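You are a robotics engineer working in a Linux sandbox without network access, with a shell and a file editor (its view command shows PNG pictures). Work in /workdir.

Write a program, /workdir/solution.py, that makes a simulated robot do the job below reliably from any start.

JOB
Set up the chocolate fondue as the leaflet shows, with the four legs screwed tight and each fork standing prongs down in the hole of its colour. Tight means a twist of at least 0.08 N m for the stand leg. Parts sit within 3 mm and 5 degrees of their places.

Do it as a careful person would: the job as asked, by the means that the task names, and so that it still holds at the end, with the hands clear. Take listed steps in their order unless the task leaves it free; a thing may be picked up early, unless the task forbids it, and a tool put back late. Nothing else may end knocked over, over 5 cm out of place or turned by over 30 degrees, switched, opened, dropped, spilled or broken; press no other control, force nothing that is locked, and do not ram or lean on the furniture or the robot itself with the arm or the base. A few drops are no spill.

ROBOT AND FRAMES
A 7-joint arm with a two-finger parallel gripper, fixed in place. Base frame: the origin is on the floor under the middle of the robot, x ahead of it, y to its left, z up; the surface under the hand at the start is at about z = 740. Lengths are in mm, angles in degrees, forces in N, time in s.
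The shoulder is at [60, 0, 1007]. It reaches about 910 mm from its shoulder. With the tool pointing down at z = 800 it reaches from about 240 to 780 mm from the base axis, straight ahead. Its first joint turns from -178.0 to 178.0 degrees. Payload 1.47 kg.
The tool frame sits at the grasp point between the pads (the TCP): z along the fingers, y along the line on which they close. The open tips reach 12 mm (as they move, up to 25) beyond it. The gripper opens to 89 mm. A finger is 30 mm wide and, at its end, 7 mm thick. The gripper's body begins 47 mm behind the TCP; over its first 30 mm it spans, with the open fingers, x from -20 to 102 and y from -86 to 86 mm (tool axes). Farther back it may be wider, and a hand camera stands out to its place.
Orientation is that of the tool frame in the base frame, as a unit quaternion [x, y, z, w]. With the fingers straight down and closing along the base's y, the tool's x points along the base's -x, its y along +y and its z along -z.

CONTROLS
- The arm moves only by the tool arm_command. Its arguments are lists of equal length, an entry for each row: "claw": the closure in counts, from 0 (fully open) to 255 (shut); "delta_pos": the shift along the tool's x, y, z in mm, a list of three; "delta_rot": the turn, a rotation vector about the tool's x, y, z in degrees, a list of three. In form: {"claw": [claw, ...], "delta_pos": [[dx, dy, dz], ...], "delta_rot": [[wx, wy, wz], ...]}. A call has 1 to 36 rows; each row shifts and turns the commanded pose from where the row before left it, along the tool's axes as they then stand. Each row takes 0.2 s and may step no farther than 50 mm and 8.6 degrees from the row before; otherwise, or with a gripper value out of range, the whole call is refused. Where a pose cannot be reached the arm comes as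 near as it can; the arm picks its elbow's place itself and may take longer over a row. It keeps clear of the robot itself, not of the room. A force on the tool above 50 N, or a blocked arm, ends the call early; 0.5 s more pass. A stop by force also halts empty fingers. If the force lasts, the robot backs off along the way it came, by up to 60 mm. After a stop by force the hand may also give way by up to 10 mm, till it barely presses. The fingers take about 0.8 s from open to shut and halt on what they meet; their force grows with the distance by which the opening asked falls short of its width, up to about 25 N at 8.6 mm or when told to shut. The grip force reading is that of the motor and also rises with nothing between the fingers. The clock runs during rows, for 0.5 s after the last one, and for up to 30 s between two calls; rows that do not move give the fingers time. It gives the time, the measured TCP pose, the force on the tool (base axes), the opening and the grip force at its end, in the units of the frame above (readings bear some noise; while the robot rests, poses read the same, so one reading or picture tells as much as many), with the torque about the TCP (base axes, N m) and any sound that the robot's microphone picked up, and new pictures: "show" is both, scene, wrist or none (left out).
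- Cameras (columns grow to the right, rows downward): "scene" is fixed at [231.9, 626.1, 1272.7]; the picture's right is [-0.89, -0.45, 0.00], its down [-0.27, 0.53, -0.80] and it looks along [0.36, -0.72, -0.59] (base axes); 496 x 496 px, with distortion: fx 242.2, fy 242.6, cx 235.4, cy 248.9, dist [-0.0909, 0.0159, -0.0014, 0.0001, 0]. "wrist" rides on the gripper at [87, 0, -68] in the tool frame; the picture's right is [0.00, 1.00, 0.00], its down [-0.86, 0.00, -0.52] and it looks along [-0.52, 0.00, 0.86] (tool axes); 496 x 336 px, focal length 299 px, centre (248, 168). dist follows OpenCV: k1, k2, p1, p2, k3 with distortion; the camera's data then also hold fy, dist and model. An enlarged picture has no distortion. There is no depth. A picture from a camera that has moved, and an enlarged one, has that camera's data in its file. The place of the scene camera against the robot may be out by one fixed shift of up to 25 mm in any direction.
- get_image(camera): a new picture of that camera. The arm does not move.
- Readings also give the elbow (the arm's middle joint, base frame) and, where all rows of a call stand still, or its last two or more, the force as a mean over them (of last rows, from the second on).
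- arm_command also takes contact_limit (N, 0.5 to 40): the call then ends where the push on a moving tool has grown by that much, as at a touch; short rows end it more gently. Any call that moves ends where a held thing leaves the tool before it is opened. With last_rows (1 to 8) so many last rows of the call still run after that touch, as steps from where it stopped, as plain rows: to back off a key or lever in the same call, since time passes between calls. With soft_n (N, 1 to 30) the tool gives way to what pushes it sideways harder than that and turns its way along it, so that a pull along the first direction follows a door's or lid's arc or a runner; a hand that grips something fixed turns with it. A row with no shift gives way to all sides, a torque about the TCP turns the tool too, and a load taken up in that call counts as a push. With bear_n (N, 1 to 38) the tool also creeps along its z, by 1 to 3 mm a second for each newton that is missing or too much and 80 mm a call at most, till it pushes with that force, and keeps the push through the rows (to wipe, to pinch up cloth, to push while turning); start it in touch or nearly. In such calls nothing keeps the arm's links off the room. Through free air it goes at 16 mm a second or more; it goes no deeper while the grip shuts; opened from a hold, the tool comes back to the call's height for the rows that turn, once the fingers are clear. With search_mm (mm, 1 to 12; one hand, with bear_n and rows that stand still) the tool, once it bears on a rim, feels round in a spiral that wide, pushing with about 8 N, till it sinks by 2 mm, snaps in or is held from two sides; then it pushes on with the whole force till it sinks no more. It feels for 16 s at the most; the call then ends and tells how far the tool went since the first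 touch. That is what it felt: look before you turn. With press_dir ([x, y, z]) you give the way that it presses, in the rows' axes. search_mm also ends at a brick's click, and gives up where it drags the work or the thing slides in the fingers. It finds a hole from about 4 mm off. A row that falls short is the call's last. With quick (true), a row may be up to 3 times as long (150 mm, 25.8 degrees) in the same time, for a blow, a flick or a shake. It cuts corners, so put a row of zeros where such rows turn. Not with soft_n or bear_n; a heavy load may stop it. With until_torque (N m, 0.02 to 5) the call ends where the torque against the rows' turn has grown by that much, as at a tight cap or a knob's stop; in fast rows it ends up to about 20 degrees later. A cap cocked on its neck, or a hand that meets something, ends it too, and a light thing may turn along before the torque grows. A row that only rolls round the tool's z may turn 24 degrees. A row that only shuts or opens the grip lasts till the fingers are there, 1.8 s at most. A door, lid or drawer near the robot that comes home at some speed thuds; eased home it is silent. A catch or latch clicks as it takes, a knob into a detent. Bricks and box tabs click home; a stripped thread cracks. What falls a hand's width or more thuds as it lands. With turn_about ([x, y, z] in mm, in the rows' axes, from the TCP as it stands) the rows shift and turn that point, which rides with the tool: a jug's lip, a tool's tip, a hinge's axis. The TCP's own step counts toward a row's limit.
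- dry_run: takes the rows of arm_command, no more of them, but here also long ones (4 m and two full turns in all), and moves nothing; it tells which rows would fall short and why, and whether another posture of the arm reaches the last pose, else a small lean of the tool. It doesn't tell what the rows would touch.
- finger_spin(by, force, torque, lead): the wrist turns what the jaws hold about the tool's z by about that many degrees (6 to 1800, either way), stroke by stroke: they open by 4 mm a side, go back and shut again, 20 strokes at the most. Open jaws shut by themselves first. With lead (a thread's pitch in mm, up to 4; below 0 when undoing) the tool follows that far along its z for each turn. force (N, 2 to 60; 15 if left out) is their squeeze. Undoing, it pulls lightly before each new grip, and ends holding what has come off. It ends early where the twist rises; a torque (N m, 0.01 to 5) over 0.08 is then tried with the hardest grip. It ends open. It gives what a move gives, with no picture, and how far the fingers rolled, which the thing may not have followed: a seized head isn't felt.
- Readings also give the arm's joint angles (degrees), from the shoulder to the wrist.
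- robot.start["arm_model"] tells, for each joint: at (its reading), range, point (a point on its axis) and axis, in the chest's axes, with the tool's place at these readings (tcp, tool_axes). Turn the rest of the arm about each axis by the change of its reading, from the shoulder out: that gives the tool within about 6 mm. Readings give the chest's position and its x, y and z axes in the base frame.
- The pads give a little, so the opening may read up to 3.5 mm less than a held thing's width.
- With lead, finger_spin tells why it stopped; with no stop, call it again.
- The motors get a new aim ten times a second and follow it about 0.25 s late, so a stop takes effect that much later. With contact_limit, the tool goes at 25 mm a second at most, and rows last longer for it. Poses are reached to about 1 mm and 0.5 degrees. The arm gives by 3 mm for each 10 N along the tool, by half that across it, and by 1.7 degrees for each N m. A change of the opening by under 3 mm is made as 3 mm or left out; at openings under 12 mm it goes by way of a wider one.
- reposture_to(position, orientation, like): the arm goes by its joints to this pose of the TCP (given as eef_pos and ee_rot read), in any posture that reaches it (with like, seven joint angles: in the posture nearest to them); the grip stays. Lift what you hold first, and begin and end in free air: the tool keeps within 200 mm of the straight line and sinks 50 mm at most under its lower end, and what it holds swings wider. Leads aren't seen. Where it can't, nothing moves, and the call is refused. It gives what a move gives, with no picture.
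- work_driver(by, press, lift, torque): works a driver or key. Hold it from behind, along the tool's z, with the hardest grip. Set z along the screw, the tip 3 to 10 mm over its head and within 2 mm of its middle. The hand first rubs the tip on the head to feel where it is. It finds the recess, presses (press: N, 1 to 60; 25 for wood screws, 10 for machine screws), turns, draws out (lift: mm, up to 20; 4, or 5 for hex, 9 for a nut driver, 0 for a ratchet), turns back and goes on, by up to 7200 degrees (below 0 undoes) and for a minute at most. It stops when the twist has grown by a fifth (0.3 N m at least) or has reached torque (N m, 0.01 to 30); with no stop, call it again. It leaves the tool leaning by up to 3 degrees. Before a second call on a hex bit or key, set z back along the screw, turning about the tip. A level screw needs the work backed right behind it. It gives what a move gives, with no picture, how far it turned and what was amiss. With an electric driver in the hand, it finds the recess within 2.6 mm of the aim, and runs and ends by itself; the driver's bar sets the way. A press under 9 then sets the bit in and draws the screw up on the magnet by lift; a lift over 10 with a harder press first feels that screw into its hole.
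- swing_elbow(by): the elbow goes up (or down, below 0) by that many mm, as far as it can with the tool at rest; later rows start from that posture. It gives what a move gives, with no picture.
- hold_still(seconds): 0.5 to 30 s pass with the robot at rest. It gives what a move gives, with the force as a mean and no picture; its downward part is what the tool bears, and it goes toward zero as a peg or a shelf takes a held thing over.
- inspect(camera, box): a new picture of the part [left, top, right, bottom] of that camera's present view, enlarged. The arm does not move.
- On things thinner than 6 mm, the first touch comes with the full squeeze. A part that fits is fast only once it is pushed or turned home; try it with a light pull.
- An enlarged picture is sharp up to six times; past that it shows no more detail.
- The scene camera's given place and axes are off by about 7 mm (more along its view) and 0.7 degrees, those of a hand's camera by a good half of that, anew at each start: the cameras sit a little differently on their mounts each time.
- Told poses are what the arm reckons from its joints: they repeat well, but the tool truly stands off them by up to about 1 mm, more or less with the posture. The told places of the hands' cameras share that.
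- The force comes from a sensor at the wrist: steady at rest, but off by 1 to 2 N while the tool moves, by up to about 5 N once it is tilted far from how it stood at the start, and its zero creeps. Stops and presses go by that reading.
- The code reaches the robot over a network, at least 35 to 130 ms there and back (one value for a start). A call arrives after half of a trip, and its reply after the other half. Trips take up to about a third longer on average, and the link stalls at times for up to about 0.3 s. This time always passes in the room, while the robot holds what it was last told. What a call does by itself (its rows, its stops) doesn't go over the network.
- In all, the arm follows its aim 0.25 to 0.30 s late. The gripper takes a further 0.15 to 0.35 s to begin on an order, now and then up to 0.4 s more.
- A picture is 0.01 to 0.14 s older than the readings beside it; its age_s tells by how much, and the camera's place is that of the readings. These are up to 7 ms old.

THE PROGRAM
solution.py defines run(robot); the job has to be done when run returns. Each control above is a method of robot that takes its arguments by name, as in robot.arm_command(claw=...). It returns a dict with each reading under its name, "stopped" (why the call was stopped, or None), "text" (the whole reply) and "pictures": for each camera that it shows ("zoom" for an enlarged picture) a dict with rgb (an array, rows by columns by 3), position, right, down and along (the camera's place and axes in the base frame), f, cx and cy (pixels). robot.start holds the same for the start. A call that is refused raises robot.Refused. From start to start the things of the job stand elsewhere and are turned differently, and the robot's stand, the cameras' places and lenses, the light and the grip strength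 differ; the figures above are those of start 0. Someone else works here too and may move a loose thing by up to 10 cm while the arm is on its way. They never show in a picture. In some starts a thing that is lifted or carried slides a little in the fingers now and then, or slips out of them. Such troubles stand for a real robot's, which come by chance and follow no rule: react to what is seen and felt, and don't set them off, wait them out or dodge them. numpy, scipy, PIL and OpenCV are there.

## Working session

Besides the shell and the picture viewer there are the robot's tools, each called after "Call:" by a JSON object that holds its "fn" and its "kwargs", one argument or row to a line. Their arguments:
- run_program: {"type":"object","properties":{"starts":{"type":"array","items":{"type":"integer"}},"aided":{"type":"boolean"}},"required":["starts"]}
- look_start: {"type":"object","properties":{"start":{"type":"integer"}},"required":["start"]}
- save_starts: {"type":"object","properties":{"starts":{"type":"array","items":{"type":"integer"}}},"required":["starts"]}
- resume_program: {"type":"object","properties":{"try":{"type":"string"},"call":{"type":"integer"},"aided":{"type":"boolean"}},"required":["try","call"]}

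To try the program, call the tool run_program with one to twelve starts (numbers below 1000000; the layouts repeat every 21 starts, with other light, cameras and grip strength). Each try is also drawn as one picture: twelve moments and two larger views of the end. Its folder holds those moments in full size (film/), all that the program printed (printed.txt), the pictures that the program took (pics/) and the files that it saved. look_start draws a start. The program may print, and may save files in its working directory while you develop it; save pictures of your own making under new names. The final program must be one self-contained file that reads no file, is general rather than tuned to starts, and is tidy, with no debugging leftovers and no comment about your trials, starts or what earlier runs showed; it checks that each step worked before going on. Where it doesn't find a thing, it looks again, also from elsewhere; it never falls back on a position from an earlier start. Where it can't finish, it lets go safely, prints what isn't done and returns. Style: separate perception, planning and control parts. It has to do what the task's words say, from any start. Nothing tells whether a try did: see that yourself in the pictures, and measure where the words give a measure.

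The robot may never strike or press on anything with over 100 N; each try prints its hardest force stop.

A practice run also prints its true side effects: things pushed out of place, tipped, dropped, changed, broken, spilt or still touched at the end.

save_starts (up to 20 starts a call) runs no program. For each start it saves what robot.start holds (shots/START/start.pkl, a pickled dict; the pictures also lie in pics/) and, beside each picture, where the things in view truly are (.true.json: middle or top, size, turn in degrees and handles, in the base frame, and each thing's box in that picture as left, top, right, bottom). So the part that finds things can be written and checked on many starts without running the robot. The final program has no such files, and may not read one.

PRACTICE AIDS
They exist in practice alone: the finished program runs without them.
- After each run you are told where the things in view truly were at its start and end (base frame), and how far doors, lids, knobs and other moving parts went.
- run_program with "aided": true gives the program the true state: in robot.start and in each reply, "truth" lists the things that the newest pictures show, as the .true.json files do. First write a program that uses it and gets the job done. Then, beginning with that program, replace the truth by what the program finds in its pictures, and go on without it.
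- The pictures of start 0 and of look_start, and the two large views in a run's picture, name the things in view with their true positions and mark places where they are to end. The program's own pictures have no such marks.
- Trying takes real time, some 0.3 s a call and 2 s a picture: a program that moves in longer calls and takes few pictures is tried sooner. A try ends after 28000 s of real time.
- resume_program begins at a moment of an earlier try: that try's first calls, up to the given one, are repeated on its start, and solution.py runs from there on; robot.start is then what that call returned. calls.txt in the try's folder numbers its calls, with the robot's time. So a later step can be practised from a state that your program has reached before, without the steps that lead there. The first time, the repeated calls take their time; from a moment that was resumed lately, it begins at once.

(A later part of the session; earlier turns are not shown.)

```bash
cd /workdir && cat src/30_kin.py src/35_plan.py src/40_arm.py build.py off.py t5.py e1.py
```

```text
# ======================================================================================
# Planning: the arm's kinematics
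# ======================================================================================

SHOULDER = np.array([60.0, 0.0, 1007.0])
UPPER_ARM, FOREARM, HAND = np.array([[52.5, 0, 293.0], [-77.5, 0, 342.5], [-76.0, 0, 246.8]])
JOINT_LIMITS = np.array([[-175, 175], [-116, 118], [-175, 175], [-3, 181], [-175, 175], [-95, 178], [-175, 175]])
FLANGE = np.diag([-1.0, -1.0, 1.0])


def about(axis, angle):
    """Rotation matrices about y (axis 1) or z (axis 2)."""
    c, s = np.cos(np.radians(angle)), np.sin(np.radians(angle))
    i, j = (axis + 1) % 3, (axis + 2) % 3
    matrix = np.zeros(np.shape(angle) + (3, 3))
    matrix[..., axis, axis], matrix[..., i, i], matrix[..., j, j], matrix[..., j, i], matrix[..., i, j] = 1, c, c, s, -s
    return matrix


def chain(joints):
    """The tool's pose, and a point on each joint's axis and its direction."""
    frames, rotation = [], np.eye(3)
    for i, angle in enumerate(joints):
        rotation = rotation @ about(2 - i % 2, angle)
        frames.append(rotation)
    elbow = SHOULDER + frames[2] @ UPPER_ARM
    wrist = elbow + frames[3] @ FOREARM
    tcp = wrist + frames[5] @ HAND
    points = np.array([SHOULDER, SHOULDER, SHOULDER, elbow, wrist, wrist, tcp])
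    return pose(frames[6] @ FLANGE, tcp), points, np.array([f[:, 2 - i % 2] for i, f in enumerate(frames)])


def postures(tool):
    """The joint angles that put the tool at this pose, for each angle of the last joint."""
    q7 = np.arange(-174, 175, 3.0)
    r6 = tool[:3, :3] @ FLANGE @ about(2, -q7)
    reach = tool[:3, 3] - r6 @ HAND - SHOULDER
    upper, fore = np.linalg.norm(UPPER_ARM), np.linalg.norm(FOREARM)
    cosine = (dot(reach, reach) - upper ** 2 - fore ** 2) / (2 * upper * fore)
    ok = np.abs(cosine) < 1
    q7, r6, reach = q7[ok], r6[ok], unit(reach[ok])
    q4 = np.degrees(np.arctan2(*UPPER_ARM[::2]) - np.arctan2(*FOREARM[::2]) + np.arccos(cosine[ok]))
    reach3 = unit(UPPER_ARM + about(1, q4) @ FOREARM)
    normal3 = np.cross(Y, reach3)
    along = dot(r6[:, :, 1], reach)
    across = r6[:, :, 1] - along[:, None] * reach
    slope = np.tan(np.radians(q4) - np.arctan2(reach3[:, 0], reach3[:, 2]))
    share = -along / (np.linalg.norm(across, axis=1) * slope + 1e-9)
    rest = np.sqrt(np.maximum(1 - share ** 2, 0))
    found = []
    for side in (1, -1):
        normal = share[:, None] * unit(across) + side * rest[:, None] * np.cross(reach, unit(across))
        r3 = (np.stack([reach, normal, np.cross(reach, normal)], -1)
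              @ np.stack([reach3, normal3, np.cross(reach3, normal3)], -2))
        wrist = np.swapaxes(r3 @ about(1, q4), 1, 2) @ r6
        q5, q6 = np.arctan2(-wrist[:, 0, 1], wrist[:, 1, 1]), np.arctan2(-wrist[:, 2, 0], wrist[:, 2, 2])
        for s in (1, -1):
            q1, q3 = np.arctan2(s * r3[:, 1, 2], s * r3[:, 0, 2]), np.arctan2(s * r3[:, 2, 1], -s * r3[:, 2, 0])
            q2 = s * np.arccos(np.clip(r3[:, 2, 2], -1, 1))
            found.append(np.column_stack([*np.degrees([q1, q2, q3]), q4, *np.degrees([q5, q6]), q7])[np.abs(share) <= 1])
    found = np.vstack(found)
    return found[slack(found).min(-1) > 0]


def slack(joints):
    """How far each joint is from the nearer end of its range."""
    return np.minimum(joints - JOINT_LIMITS[:, 0], JOINT_LIMITS[:, 1] - joints)


def strain(joints):
    """How awkward a posture is: the elbow out of the upright plane, or joints near their ends."""
    ends = np.maximum(0, np.array([30, 20, 30, 8, 30, 35, 30]) - slack(joints)).sum(-1)
    return 0.5 * np.abs(joints[..., 2]) + 0.25 * np.abs(joints[..., 4]) + 2 * ends


def easiest_posture(tool):
    found = postures(tool)
    return found[np.argmin(strain(found))] if len(found) else None


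def track(joints, poses):
    """The joint angles by which the arm follows these poses; None if it can't."""
    path, weights = [], np.array([1, 1, 1, 200, 200, 200.0])
    for target in poses:
        for _ in range(8):
            tool, points, axes = chain(joints)
            miss = weights * np.r_[target[:3, 3] - tool[:3, 3], np.radians(rotation_vector(target @ inverse(tool)))]
            if np.linalg.norm(miss) < 1.0:
                break
            jacobian = weights[:, None] * np.vstack([np.cross(axes, tool[:3, 3] - points).T, axes.T])
            joints = joints + np.degrees(jacobian.T @ np.linalg.solve(jacobian @ jacobian.T + 25 * np.eye(6), miss))
        else:
            return None
        if slack(joints).min() < 0:
            return None
        path.append(joints)
    return path


# ======================================================================================
# Planning: clearance and routes
# ======================================================================================

DOWN = turn(X, 180)     # the tool pointing down, its camera toward +x
ROBOT_BASE = revolve([(80, 0), (80, 350), (0, 350)], shift(*SHOULDER[:2], TABLE), 25)


def hand_boxes(opening):
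    """The fingers as they are, and the rest of the hand with some room round it."""
    return np.concatenate([finger_boxes(opening), BODY_BOXES + [[-5], [5]]])


def load_box(kind, hold):
    """A held part as a box in the tool frame."""
    points = apply(inverse(hold), kind.surface[::5])
    return np.array([[points.min(0), points.max(0)]])


def gap(points, tool, boxes, most=20.0):
    """How near boxes that ride with the tool come to these points; most if they are farther off."""
    local = apply(inverse(tool), points)
    least = most
    local = local[np.all((local > boxes[:, 0].min(0) - most) & (local < boxes[:, 1].max(0) + most), 1)]
    for low, high in boxes:
        outside = np.maximum(low - local, local - high)
        outside = outside[outside.max(1) < least] if len(outside) else outside
        if len(outside):
            least = min(least, (np.linalg.norm(np.maximum(outside, 0), axis=1) + np.minimum(outside.max(1), 0)).min())
    return least


def lowest(tool, boxes):
    """The height of the boxes' lowest corner above the table."""
    return apply(tool, corners(boxes).reshape(-1, 3))[:, 2].min() - TABLE


def arm_is_clear(points, joints):
    """Whether the forearm and the wrist keep away from the table and from these points."""
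    tool, origins, _ = chain(joints)
    spine = [origins[3], origins[4], apply(tool, -HAND[2] * Z), apply(tool, -190 * Z)]
    balls = np.vstack([np.linspace(a, b, count) for a, b, count in zip(spine, spine[1:], (6, 3, 3))]
                      + [apply(tool, [-260 * Z])])
    near = points[points[:, 2] > balls[:, 2].min() - 70]
    return balls[:, 2].min() > TABLE + 70 and not np.any(np.linalg.norm(near[:, None] - balls, axis=-1) < 68)


def raised(tool, height):
    """The same pose, no lower than this."""
    return shift(z=max(height - tool[2, 3], 0)) @ tool


def backed(tool, length):
    return tool @ shift(z=-length)


def sweeps(start, goal):
    """Ways from start to goal on an arc round the robot, with the tool turning one way or the other."""
    quaternion = Rotation.from_matrix((goal @ inverse(start))[:3, :3]).as_quat()
    twist = wrap(2 * np.degrees(np.arctan2(quaternion[2], quaternion[3])))
    swing = rotation_vector(turn(Z, -twist) @ goal @ inverse(start))
    a, b = start[:3, 3] - SHOULDER, goal[:3, 3] - SHOULDER
    arc = wrap(heading(b) - heading(a))
    for yaw in sorted((twist - 360, twist, twist + 360), key=lambda angle: abs(angle - arc))[:2]:
        length = np.linalg.norm(b - a) * (1 + abs(arc) / 800)
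        count = int(max(length / 30, np.hypot(yaw, np.linalg.norm(swing)) / 7)) + 1
        share = np.linspace(0, 1, count + 1)[1:]
        radius = np.interp(share, [0, 1], [np.hypot(*a[:2]), np.hypot(*b[:2])])
        position = radius[:, None] * direction(heading(a) + share * arc) + np.outer(a[2] + share * (b[2] - a[2]), Z)
        rotation = turn(Z, share * yaw) @ turn(unit(swing), share * np.linalg.norm(swing)) @ start
        yield list(pose(rotation[:, :3, :3], position + SHOULDER))


def find_route(start, joints, goal, points, hand, load=np.zeros((0, 2, 3))):
    """The lowest clear way (up, across, down) and the posture at its end; None if there is none."""
    boxes, solid = np.concatenate([hand, load]), np.vstack([points, ROBOT_BASE])
    for height in min(start[2, 3], goal[2, 3]) + np.array([0, 20, 40, 70, 100, 140, 190, 250]):
        high, over = raised(start, height), raised(goal, height)
        up = steps(start, high, 20, 7) + [high] if high[2, 3] > start[2, 3] else []
        down = [over] + steps(over, goal, 20, 7) if over[2, 3] > goal[2, 3] else []
        if any(gap(points, tool, hand, 2) < 0.5 for tool in up + down):
            return None
        for across in sweeps(high, over):
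            if all(lowest(tool, boxes) > 12 and gap(solid, tool, boxes, 12) >= 12 for tool in [high] + across):
                path = track(joints, up + across + down)
                if path and all(arm_is_clear(points[::7], q) for q in path[::-3]):
                    return up + across + down, path[-1]
    return None


def looking_at(point, range_, bearing, slant, roll=0.0):
    """The tool's pose for a camera that looks at point, toward the bearing and this far off plumb."""
    camera = turn(Z, bearing) @ turn(Y, -slant) @ turn(Z, roll) @ frame(-Z, -Y)
    return pose(position=point) @ camera @ shift(z=-range_) @ inverse(CAMERA_IN_TOOL)


def bearing_of(point):
    return heading(point - SHOULDER)


def overhead(point, range_, yaw=None):
    """An easy pose from which the camera looks down at this point, the picture's top toward yaw."""
    bearing = bearing_of(point)
    options = []
    for slant in (0, 8, -8, 16, -16, 24, -24, 32, -32, 42):
        tool = looking_at(point, range_, bearing, slant, 0 if yaw is None else wrap(yaw - bearing))
        joints = easiest_posture(tool)
        if joints is not None:
            options.append((strain(joints) + 2 * abs(slant) + max(0, 25 - joints[5]), slant, tool))
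    return min(options)[2] if options else None


# ======================================================================================
# Planning: grasps and transfers
# ======================================================================================


@dataclass
class Grasp:
    hold: np.ndarray        # the tool's pose in the part's frame
    width: float            # of the part between the pads
    opening: float          # with which the fingers come and go
    cost: float


LEANS = (0, 8, -8, 16, -16, 25, -25, 35, -35)


def grasps_from_above(width, room, tip_height, bite, leans=LEANS, radius=0.0, cost=0.0):
    """Grasps on an upright part, across its middle or, with a radius, on its wall.

    The pads cover `bite` of it, and their lowest corner stays at tip_height.
    """
    for yaw, lean, flip in itertools.product(np.arange(0, 360, 15.0), leans, (0, 180) if radius else (0,)):
        sine, cosine = abs(np.sin(np.radians(lean))), np.cos(np.radians(lean))
        centre = turn(Z, yaw) @ shift(0, radius, tip_height + bite) @ turn(Z, flip) @ turn(Y, lean) @ DOWN
        beyond = (bite - 15 * sine) / cosine
        if beyond > 2:
            yield Grasp(backed(centre, tip_depth(width) - beyond), width, width + room, cost + 1.5 * abs(lean))


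def grasps_on_rod(width, room, heights, below, leans, rolls, ideal):
    """Grasps on a rod that lies: leaning along it, rolled about it, the tips at most `below` its axis."""
    for height, lean, roll, flip in itertools.product(heights, leans, rolls, (0, 180)):
        turned = turn(Z, roll) @ turn(Y, 90 + lean) @ turn(Z, flip)
        edge = apply(turned, corners(finger_boxes(width + room)[[0, 5]]).reshape(-1, 3))[:, 0].max()
        depth = min((below - edge) / turned[0, 2], -12.0)
        beyond = depth + tip_depth(width)
        side = np.clip(15 - (15 - beyond) * 0, -15, 15) * 0
        yield Grasp(shift(z=height) @ turned @ shift(z=depth), width, width + room, abs(lean - ideal) * 0.5 + abs(roll))


# ======================================================================================
# Control: the arm and the gripper
# ======================================================================================


class Arm:
    """The robot, moved by poses of its tool."""

    def __init__(self, robot):
        self.robot, self.claw = robot, 0
        self.note(robot.start)

    def note(self, reply):
        self.tool = pose(Rotation.from_quat(reply["ee_rot"]).as_matrix(), reply["eef_pos"])
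        self.joints, self.force = np.array(reply["joint angles"]), np.array(reply["wrist_force"])
        self.opening, self.stopped, self.reply = reply["gripper_width"], reply["stopped"], reply
        return reply

    def rows(self, poses, **options):
        """Sends the tool through these poses, one to a row; False if it was stopped on the way."""
        for first in range(0, len(poses), 36):
            part = poses[first:first + 36]
            moves = [inverse(a) @ b for a, b in zip([self.tool] + part, part)]
            self.note(self.robot.arm_command(
                claw=[self.claw] * len(part), delta_pos=[m[:3, 3].tolist() for m in moves],
                delta_rot=[rotation_vector(m).tolist() for m in moves], **options))
            if self.stopped:
                return False
        return True

    def reposture(self, target, like):
        try:
            self.note(self.robot.reposture_to(position=target[:3, 3].tolist(), like=like.tolist(),
                                              orientation=Rotation.from_matrix(target[:3, :3]).as_quat().tolist()))
        except self.robot.Refused:
            return False
        return not self.stopped
import glob,sys
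s=''.join(open(f).read() for f in sorted(glob.glob('/workdir/src/*.py'))).rstrip('\n')+'\n'
open('/workdir/sol.py','w').write(s)
if len(sys.argv)>1:
    for a in sys.argv[1:]:
        if a!='final': s+='\n\n'+open(f'/workdir/{a}.py').read()
    open('/workdir/solution.py','w').write(s)
import pickle,glob,time,os
from sol import *
np.set_printoptions(precision=2,suppress=True,linewidth=170)
DS=[f'runs/008_start{i}' for i in range(10)]+[f'runs/009_start{i}' for i in range(10,20)]
def loadv(f,mount=None):
    p=pickle.load(open(f,'rb')); return View(p,mount,pose(p['tool'][1],p['tool'][0]),p['width'])
def truth(d): return pickle.load(open(d+'/truth.pkl','rb'))
def draw(view,items,gamma=0.7,sc=1):
    im=(255*(view.rgb/255)**gamma).astype(np.uint8)[:,:,::-1].copy()
    im[view.clear<.5]=(im[view.clear<.5]*[1,0.8,0.8]+[25,0,0]).clip(0,255)
    if sc!=1: im=cv2.resize(im,None,fx=sc,fy=sc,interpolation=cv2.INTER_CUBIC)
    for o,t in items:
        uv,n,s,seen=o.in_picture(t,view)
        for p in uv[seen]: cv2.circle(im,tuple(int(round(((x+.5)*sc-.5)*8)) for x in p),7,(0,255,0),-1,shift=3)
    return im
def tile(ims,cols,f='v/a.png'):
    h=max(i.shape[0] for i in ims);w=max(i.shape[1] for i in ims)
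    M=np.zeros((-(-len(ims)//cols)*h,cols*w,3),np.uint8)
    for k,i in enumerate(ims): M[k//cols*h:k//cols*h+i.shape[0],k%cols*w:k%cols*w+i.shape[1]]=i
    cv2.imwrite(f,M)
def rims(V,c,rr,zz,n=6,thr=0.35):
    out=[]
    H=np.zeros((len(rr),len(zz)))
    for i,r in enumerate(rr):
        o=Outline().rim(0,r,48); P=c@shift(z=zz); tot=0;cnt=0
        for v in V:
            uv,nr,sc,seen=o.in_picture(P,v)
            g=np.sqrt(np.mean((sample(v.tone,uv+nr)-sample(v.tone,uv-nr))**2,-1)); tot=tot+(np.sqrt(g)*seen).sum(-1); cnt=cnt+seen.sum(-1)
        H[i]=tot/np.maximum(cnt,1)
    pk=np.argwhere((H>=cv2.dilate(H,np.ones((7,7)))))
    pk=sorted(map(tuple,pk),key=lambda p:-H[p])[:n]
    return [(round(float(rr[i]),2),round(float(zz[j]),2),round(float(H[i,j]),2)) for i,j in pk]
from off import *
import sys
cal=pickle.load(open('cal.pkl','rb'))
names={'pot':'fondue pot','lid':'fondue pot lid','ring':'pot ring','dish':'dipping dish','tea light holder':'tea light holder','tea light':'tea light','fork':'fondue fork','leg':'stand leg'}
res={}
for d in DS[int(sys.argv[1]):int(sys.argv[2])]:
    m,B=cal[d]; V=[loadv(f,m) for f in sorted(glob.glob(d+'/s?.pkl'))]; T=truth(d); t0=time.time(); line=d[-2:]
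    res[d]={}; S=Scene(B)
    for f in FIXTURES:
        a=find_fixture(V,f,B); S.add_boxes(a,f.boxes); line+=' %d,%d'%tuple((inverse(B)@a)[:2,3])
    t1=time.time()
    for k in KINDS:
        c=find_parts(V,k,S,S.parts,0.12)
        S.parts+=[p for p in c[:k.count] if p.sureness>.35]
        if k is FORK:
            for p in c[:6]: S.add_rack(p)
        res[d][k.name]=[(p.sureness,p.at) for p in c]
        tt=[np.array(t['centre'][:2]) for t in T if t['name']==names[k.name]]
        tag=lambda p:'' if k is LEG or min([np.linalg.norm(p.middle[:2]-t) for t in tt]+[99])<5 else 'x'
        line+=' |'+k.name[-3:]+' '+' '.join('%d%s'%(100*p.sureness,tag(p)) for p in c[:k.count+1])
    print(line,'%.0f+%.0fs'%(t1-t0,time.time()-t1),flush=True)
pickle.dump(res,open(f'found{sys.argv[1]}.pkl','wb'))
np.set_printoptions(precision=1,suppress=True,linewidth=170)
def hand(p,yaw,tilt=0,roll=0): return shift(*p)@turn(Z,yaw)@turn(Y,-tilt)@turn(X,roll)@turn(Y,180)@turn(Z,180)
def run(robot):
    a=Arm(robot); t=hand((450,0,1000),0); print(a.reposture(t,easiest_posture(t)),a.joints)
    log=[]
    for t in [hand((450,300,950),60),hand((600,250,950),0,20,20),hand((500,-100,1000),-90,0,0),hand((550,-100,1000),-60,45,0),hand((600,-100,1000),-30,90,0),hand((600,100,1000),40,90,0),hand((450,0,1000),0),hand((450,0,1000),140),hand((450,0,1000),175,40),hand((450,0,1000),90),hand((450,0,1000),0)]:
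        P=steps(a.tool,t,30,7); q0=a.joints; pr=track(q0,P); c=a.reply['clock']; a.rows(P); log.append((q0,P,a.joints))
        print(len(P),round(a.reply['clock']-c,1),a.joints,None if pr is None else a.joints-pr[-1],a.tool[:3,3]-t[:3,3],a.stopped)
    import pickle; pickle.dump(log,open('log.pkl','wb'))
    np.set_printoptions(precision=2)
    for d in ([.3,0,0],[.3,0,0],[.3,0,0],[.3,0,0],[-.3,0,0],[-.3,0,0],[-1,0,0],[0,.3,0],[0,.3,0],[0,.3,0],[0,-.3,0],[0,-1,0],[0,0,0]):
        t=a.tool; a.rows([shift(*d)@t,shift(*d)@t]); print(d,a.tool[:3,3]-t[:3,3],end=' | ')
```

View /workdir/start0/pics/000_scene.png

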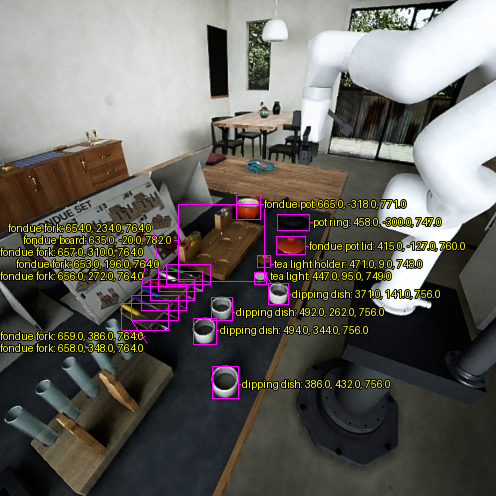

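```bash
cd /workdir && python3 build.py && cat t1.py t8.py && (python3 t5.py 0 10 > /tmp/a.txt & python3 t5.py 10 20 > /tmp/b.txt; wait; cat /tmp/a.txt /tmp/b.txt)
```

```text
from off import *
out={}
for d in DS:
    b=[t for t in truth(d) if t['name']=='fondue board'][0]; t0=time.time()
    V=[loadv(f) for f in sorted(glob.glob(d+'/c?.pkl'))]; S=[loadv(f) for f in sorted(glob.glob(d+'/s?.pkl'))]
    B=find_board(S[2]); t1=time.time()
    if B is None: print(d,'none'); continue
    other=find_board(S[4])
    m,B2=calibrate(V+S[2:4],B)
    for v in V+S: v.mount(m)
    m3,B3=sharpen_calibration(V+S[2:4],m,B2)
    for v in V+S: v.mount(m3)
    e=lambda B:np.r_[B[:3,3]-b['centre']+[0,0,42],heading(B[:3,0])-b['yaw']-90]
    print(d[-2:],other is None,e(B),e(B2),e(B3),m3[:3,3],rotation_vector(m3),'%.2f %.1fs %.1fs'%(score(V,BOARD_MARKS,B3,0.5),t1-t0,time.time()-t1))
    out[d]=(m3,B3)
pickle.dump(out,open('cal.pkl','wb'))
from off import *
import sys
cal=pickle.load(open('cal.pkl','rb'))
ims=[]
for i in map(int,sys.argv[1:]):
    d=DS[i]; m,B=cal[d]; V=[loadv(f,m) for f in sorted(glob.glob(d+'/[sc]?.pkl'))]
    x,y=np.meshgrid(np.arange(380,-400,-1.6),np.arange(750,-700,-1.6),indexing='ij'); P=apply(B,np.dstack([x,y,0*x]))
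    best=np.full(x.shape,1e9); im=np.zeros(x.shape+(3,))
    for v in V:
        uv=v.project(P); w=np.where(v.sees(uv),np.linalg.norm(P[...,:2]-v.eye[:2],axis=-1),1e9); k=w<best; im[k]=sample(v.rgb,uv)[k]; best[k]=w[k]
    im=(255*(im/255)**0.7).astype(np.uint8)[:,:,::-1].copy()
    for gx in range(-400,400,100):
        cv2.putText(im,str(gx),(0,int((380-gx)/1.6)),0,0.4,(0,255,255))
        for gy in range(-700,800,100):
            cv2.circle(im,(int((750-gy)/1.6),int((380-gx)/1.6)),2,(0,255,255),-1); cv2.putText(im,str(gy),(int((750-gy)/1.6)-12,12),0,0.4,(0,255,255))
    ims.append(im)
tile(ims,2)
t0 121,266 235,-175 -137,483 -317,35 |pot 64 |lid 61 |ing 58 21x |ish 67 62 53 17x 14x |der 62 19x |ght 88 15x |ork 67 64 64x 63 62 39x 31x |leg 45 42 42 37 28 1+13s
t1 137,286 242,-149 -126,504 -306,-70 |pot 68 |lid 68 |ing 59 20x |ish 76 76 74 69 23x |der 64 18x |ght 84 31x |ork 71 66 65 63 63 62 31x |leg 61 61 48 45 24 1+18s
t2 105,266 211,-168 -156,483 -339,-16 |pot 69 |lid 58 |ing 56 18x |ish 68 67 60 19x 15x |der 58 21x |ght 85 19x |ork 70 68 68 66 64 63 25x |leg 56 49 44 43 32 1+15s
t3 123,262 235,-178 -139,475 -318,41 |pot 56 |lid 68 |ing 59 15x |ish 71 68 67 22x 21x |der 62 14x |ght 88 36x |ork 68 67 66 63 62 44 20x |leg 56 45 43 38 23 1+16s
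t4 128,264 229,-170 -132,487 -329,-23 |pot 72 17x |lid 68 |ing 56 14x |ish 73 72 71 32x |der 64 25x |ght 88 |ork 71 65 64 64 62 59 33x |leg 53 51 49 38 32 1+22s
t5 103,286 214,-148 -160,499 -347,19 |pot 66 |lid 57 |ing 51 16x |ish 68 67 64 59 15x |der 65 22x |ght 79 14x |ork 67 66 65 64 63 49 30x |leg 55 47 36 25 23 1+22s
t6 127,257 229,-170 -132,487 -319,-78 |pot 69 |lid 64 |ing 60 17x |ish 74 71 69 63 15x |der 63 14x |ght 20x 17x |ork 70 68 66 64 64 62 31x |leg 59 52 48 47 42 1+20s
t7 117,254 213,-188 -140,478 -342,-4 |pot 67 13x |lid 62 |ing 51 16x |ish 68 63 62 55 20x |der 58 24x |ght 84 |ork 69 69 69 68 61 47 21x |leg 53 43 43 41 32 1+15s
t8 105,256 223,-174 -162,465 -328,-59 |pot 65 19x |lid 64 |ing 60 17x |ish 72 71 69 69 14x |der 62 25x |ght 89 |ork 71 71 69 69 66 64 33x |leg 43 43 41 41 26 1+21s
t9 131,252 205,-187 -114,490 -345,-31 |pot 61 14x |lid 60 |ing 61 21x |ish 73 72 71 65 |der 69 30x |ght 85 |ork 70 69 67 65 64 40 28x |leg 49 48 46 42 39 1+21s
10 128,266 229,-170 -131,488 -329,-17 |pot 67 13x |lid 69 |ing 59 18x |ish 72 71 70 66 |der 59 23x |ght 86 |ork 68 68 67 66 65 62 27x |leg 56 50 48 39 30 1+20s
11 108,258 227,-173 -159,465 -326,-28 |pot 69 |lid 65 |ing 61 18x |ish 67 65 63 62 18x |der 59 21x |ght 85 |ork 71 68 68 67 65 64 30x |leg 58 48 44 43 34 1+20s
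12 128,266 228,-170 -131,488 -318,30 |pot 66 21x |lid 65 |ing 55 22x |ish 69 68 62 |der 61 26x |ght 78 22x |ork 69 68 68 61 47 42 39x |leg 50 41 39 35 34 1+15s
13 107,246 212,-186 -155,467 -347,-22 |pot 69 |lid 68 |ing 57 18x |ish 74 73 69 12x |der 64 12x |ght 88 |ork 71 71 69 69 65 63 33x |leg 56 54 51 47 39 1+15s
14 127,257 227,-170 -129,487 -318,-21 |pot 65 19x |lid 63 |ing 62 16x |ish 66 65 61 59 |der 64 27x |ght 84 |ork 72 70 69 67 66 63 38x |leg 51 50 46 38 35 1+21s
15 117,263 238,-180 -149,470 -314,2 |pot 70 13x |lid 69 |ing 60 18x |ish 70 69 67 60 18x |der 66 23x |ght 87 24x |ork 72 64 63 63 60 49 39x |leg 55 51 44 41 40 1+15s
16 125,290 216,-153 -128,517 -329,-51 |pot 50 |lid 65 |ing 61 15x |ish 72 68 57 53 25x |der 62 14x |ght 87 36x |ork 67 67 66 65 62 62 30x |leg 47 46 42 42 29 1+21s
17 110,274 214,-162 -154,493 -335,-45 |pot 68 |lid 77 |ing 63 14x |ish 70 69 67 |der 60 22x |ght  |ork 65 62 61 60 59 57 33x |leg 44 43 42 41 37 1+15s
18 128,266 229,-170 -130,488 -317,50 |pot 66 |lid 62 |ing 57 20x |ish 71 69 67 16x 14x |der 18x 13x |ght 85 12x |ork 66 66 65 63 61 50 34x |leg 69 57 47 42 24 1+15s
19 125,253 224,-172 -132,485 -323,-76 |pot 67 21x |lid 64 |ing 60 18x |ish 74 74 74 69 |der 63 25x |ght 86 12x |ork 68 67 64 63 63 61 38x |leg 58 49 47 44 31 1+20s
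```

```bash
cd /workdir && python3 t8.py 0 10 && python3 t1.py
```

```text
t0 True [ 0.18 -3.33  0.   -1.  ] [-0.14 -0.24 -1.36 -0.98] [ 0.26 -0.59  0.04 -0.92] [-3.09 -0.62  3.57] [0.19 0.32 0.72] 0.55 1.2s 2.5s
t1 True [-3.54 -4.44  0.    0.  ] [-0.88 -0.67  1.65  0.27] [-0.65 -0.64  1.42  0.48] [ 0.95 -0.9   1.26] [ 0.53 -0.47 -0.36] 0.59 1.5s 3.0s
t2 True [ 4.1  -2.65  0.    0.  ] [-0.49 -1.    1.79  0.16] [-0.09 -1.37  1.78  0.32] [ 0.29  0.99 -7.74] [-0.46 -0.48 -0.02] 0.55 1.3s 2.7s
t3 True [-1.52 -4.12 -0.   -0.  ] [-1.31 -0.65 -0.22  0.62] [-1.34 -1.41 -0.36  0.69] [-3.2  -1.07 -3.29] [-0.31 -0.23 -0.56] 0.52 1.2s 2.1s
t4 True [ 0.53  0.48  0.   -1.  ] [-0.18 -1.39  0.65 -0.24] [ 0.18 -1.47  0.47 -0.  ] [-3.68  2.95 -5.71] [ 0.32  0.12 -0.67] 0.57 1.6s 3.0s
t5 True [-0.85 -0.89  0.    0.  ] [-0.42  1.03  0.51 -0.89] [ 0.42  0.8   3.19 -1.3 ] [-1.65 -2.66 -1.18] [-0.1   0.52  1.15] 0.56 1.6s 2.9s
t6 True [ 0.67 -0.44  0.    0.  ] [-0.77  0.54 -0.35 -0.73] [ 0.56 -0.09  1.34  0.07] [-2.54  0.16  4.27] [-0.26 -0.01  0.23] 0.60 1.7s 3.0s
t7 True [-4.39  4.16  0.    0.  ] [1.11 0.44 0.99 0.92] [ 0.99 -0.09  0.    0.86] [ 2.39 -3.78  0.93] [ 0.06  0.05 -0.78] 0.53 1.2s 2.6s
t8 True [-1.95 -1.11  0.   -1.  ] [ 0.4   0.19  0.79 -0.48] [ 0.9   0.22  0.34 -0.26] [ 0.11 -3.34 -2.77] [-0.01 -0.21 -0.23] 0.57 1.5s 3.0s
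t9 True [-0.26  3.   -0.    0.  ] [-0.38  0.15  0.28  0.47] [-0.16  0.09 -0.03  0.59] [ 0.53  0.74 -4.36] [-0.18  0.04 -0.2 ] 0.58 1.6s 3.1s
10 True [-3.7  -3.84  0.   -1.  ] [ 0.39 -0.25  1.2  -0.15] [ 0.81 -0.31  1.08  0.16] [-0.72 -5.35 -4.71] [ 0.08 -0.07 -0.57] 0.60 1.6s 2.9s
11 True [ 3.96 -1.56 -0.   -0.  ] [ 0.2   0.86 -2.71  0.78] [-0.68 -0.18 -0.77  0.63] [-2.82  3.96 -8.36] [ 0.09  0.16 -0.54] 0.57 1.5s 2.9s
12 True [2.96 1.92 0.   0.  ] [-0.32 -0.21  1.86 -0.6 ] [-0.24 -0.68  1.54 -1.03] [0.14 3.53 0.98] [0.11 0.48 1.33] 0.51 1.3s 2.7s
13 True [ 6.29 -0.83  0.    1.  ] [-0.25  0.2   0.85  0.45] [-0.16  0.06  0.91  0.58] [ 1.82  4.76 -1.02] [-0.19 -0.27  0.12] 0.62 1.3s 2.6s
14 True [ 1.8   1.07  0.   -1.  ] [-0.18 -0.11 -0.71 -0.32] [ 0.72 -0.31 -0.06  0.13] [-0.28  1.39  3.61] [ 0.09 -0.11 -0.36] 0.53 1.6s 3.0s
15 True [ 2.69  4.1  -0.    1.  ] [ 0.11  0.39 -4.37  0.91] [ 1.29  0.14 -1.63  0.47] [2.7  3.43 6.07] [ 0.35 -0.01  0.46] 0.38 1.3s 2.8s
16 True [-3.74  7.13  0.    0.  ] [-0.1   0.71 -2.42  0.04] [0.72 0.41 0.06 0.4 ] [ 6.23 -0.69  5.28] [-0.56 -0.21 -0.23] 0.52 1.6s 3.0s
17 True [-5.04  6.44  0.    0.  ] [ 0.28  0.4  -0.99 -0.81] [ 0.02  0.08 -1.69 -0.48] [ 2.81 -1.71  6.53] [0.21 0.19 0.3 ] 0.55 1.2s 2.6s
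18 True [ 0.2  -0.71  0.    0.  ] [-0.6  -0.45  1.75 -0.13] [-0.2  -0.73  1.97  0.09] [ 0.72 -0.95 -3.75] [-0.37 -0.12 -0.04] 0.54 1.3s 2.6s
19 True [-5.26  3.6   0.    0.  ] [-0.29 -0.69  1.35  0.1 ] [ 0.17 -0.62  1.17  0.27] [ 4.06 -0.89  0.69] [-0.24  0.24  0.1 ] 0.55 1.6s 2.9s
```

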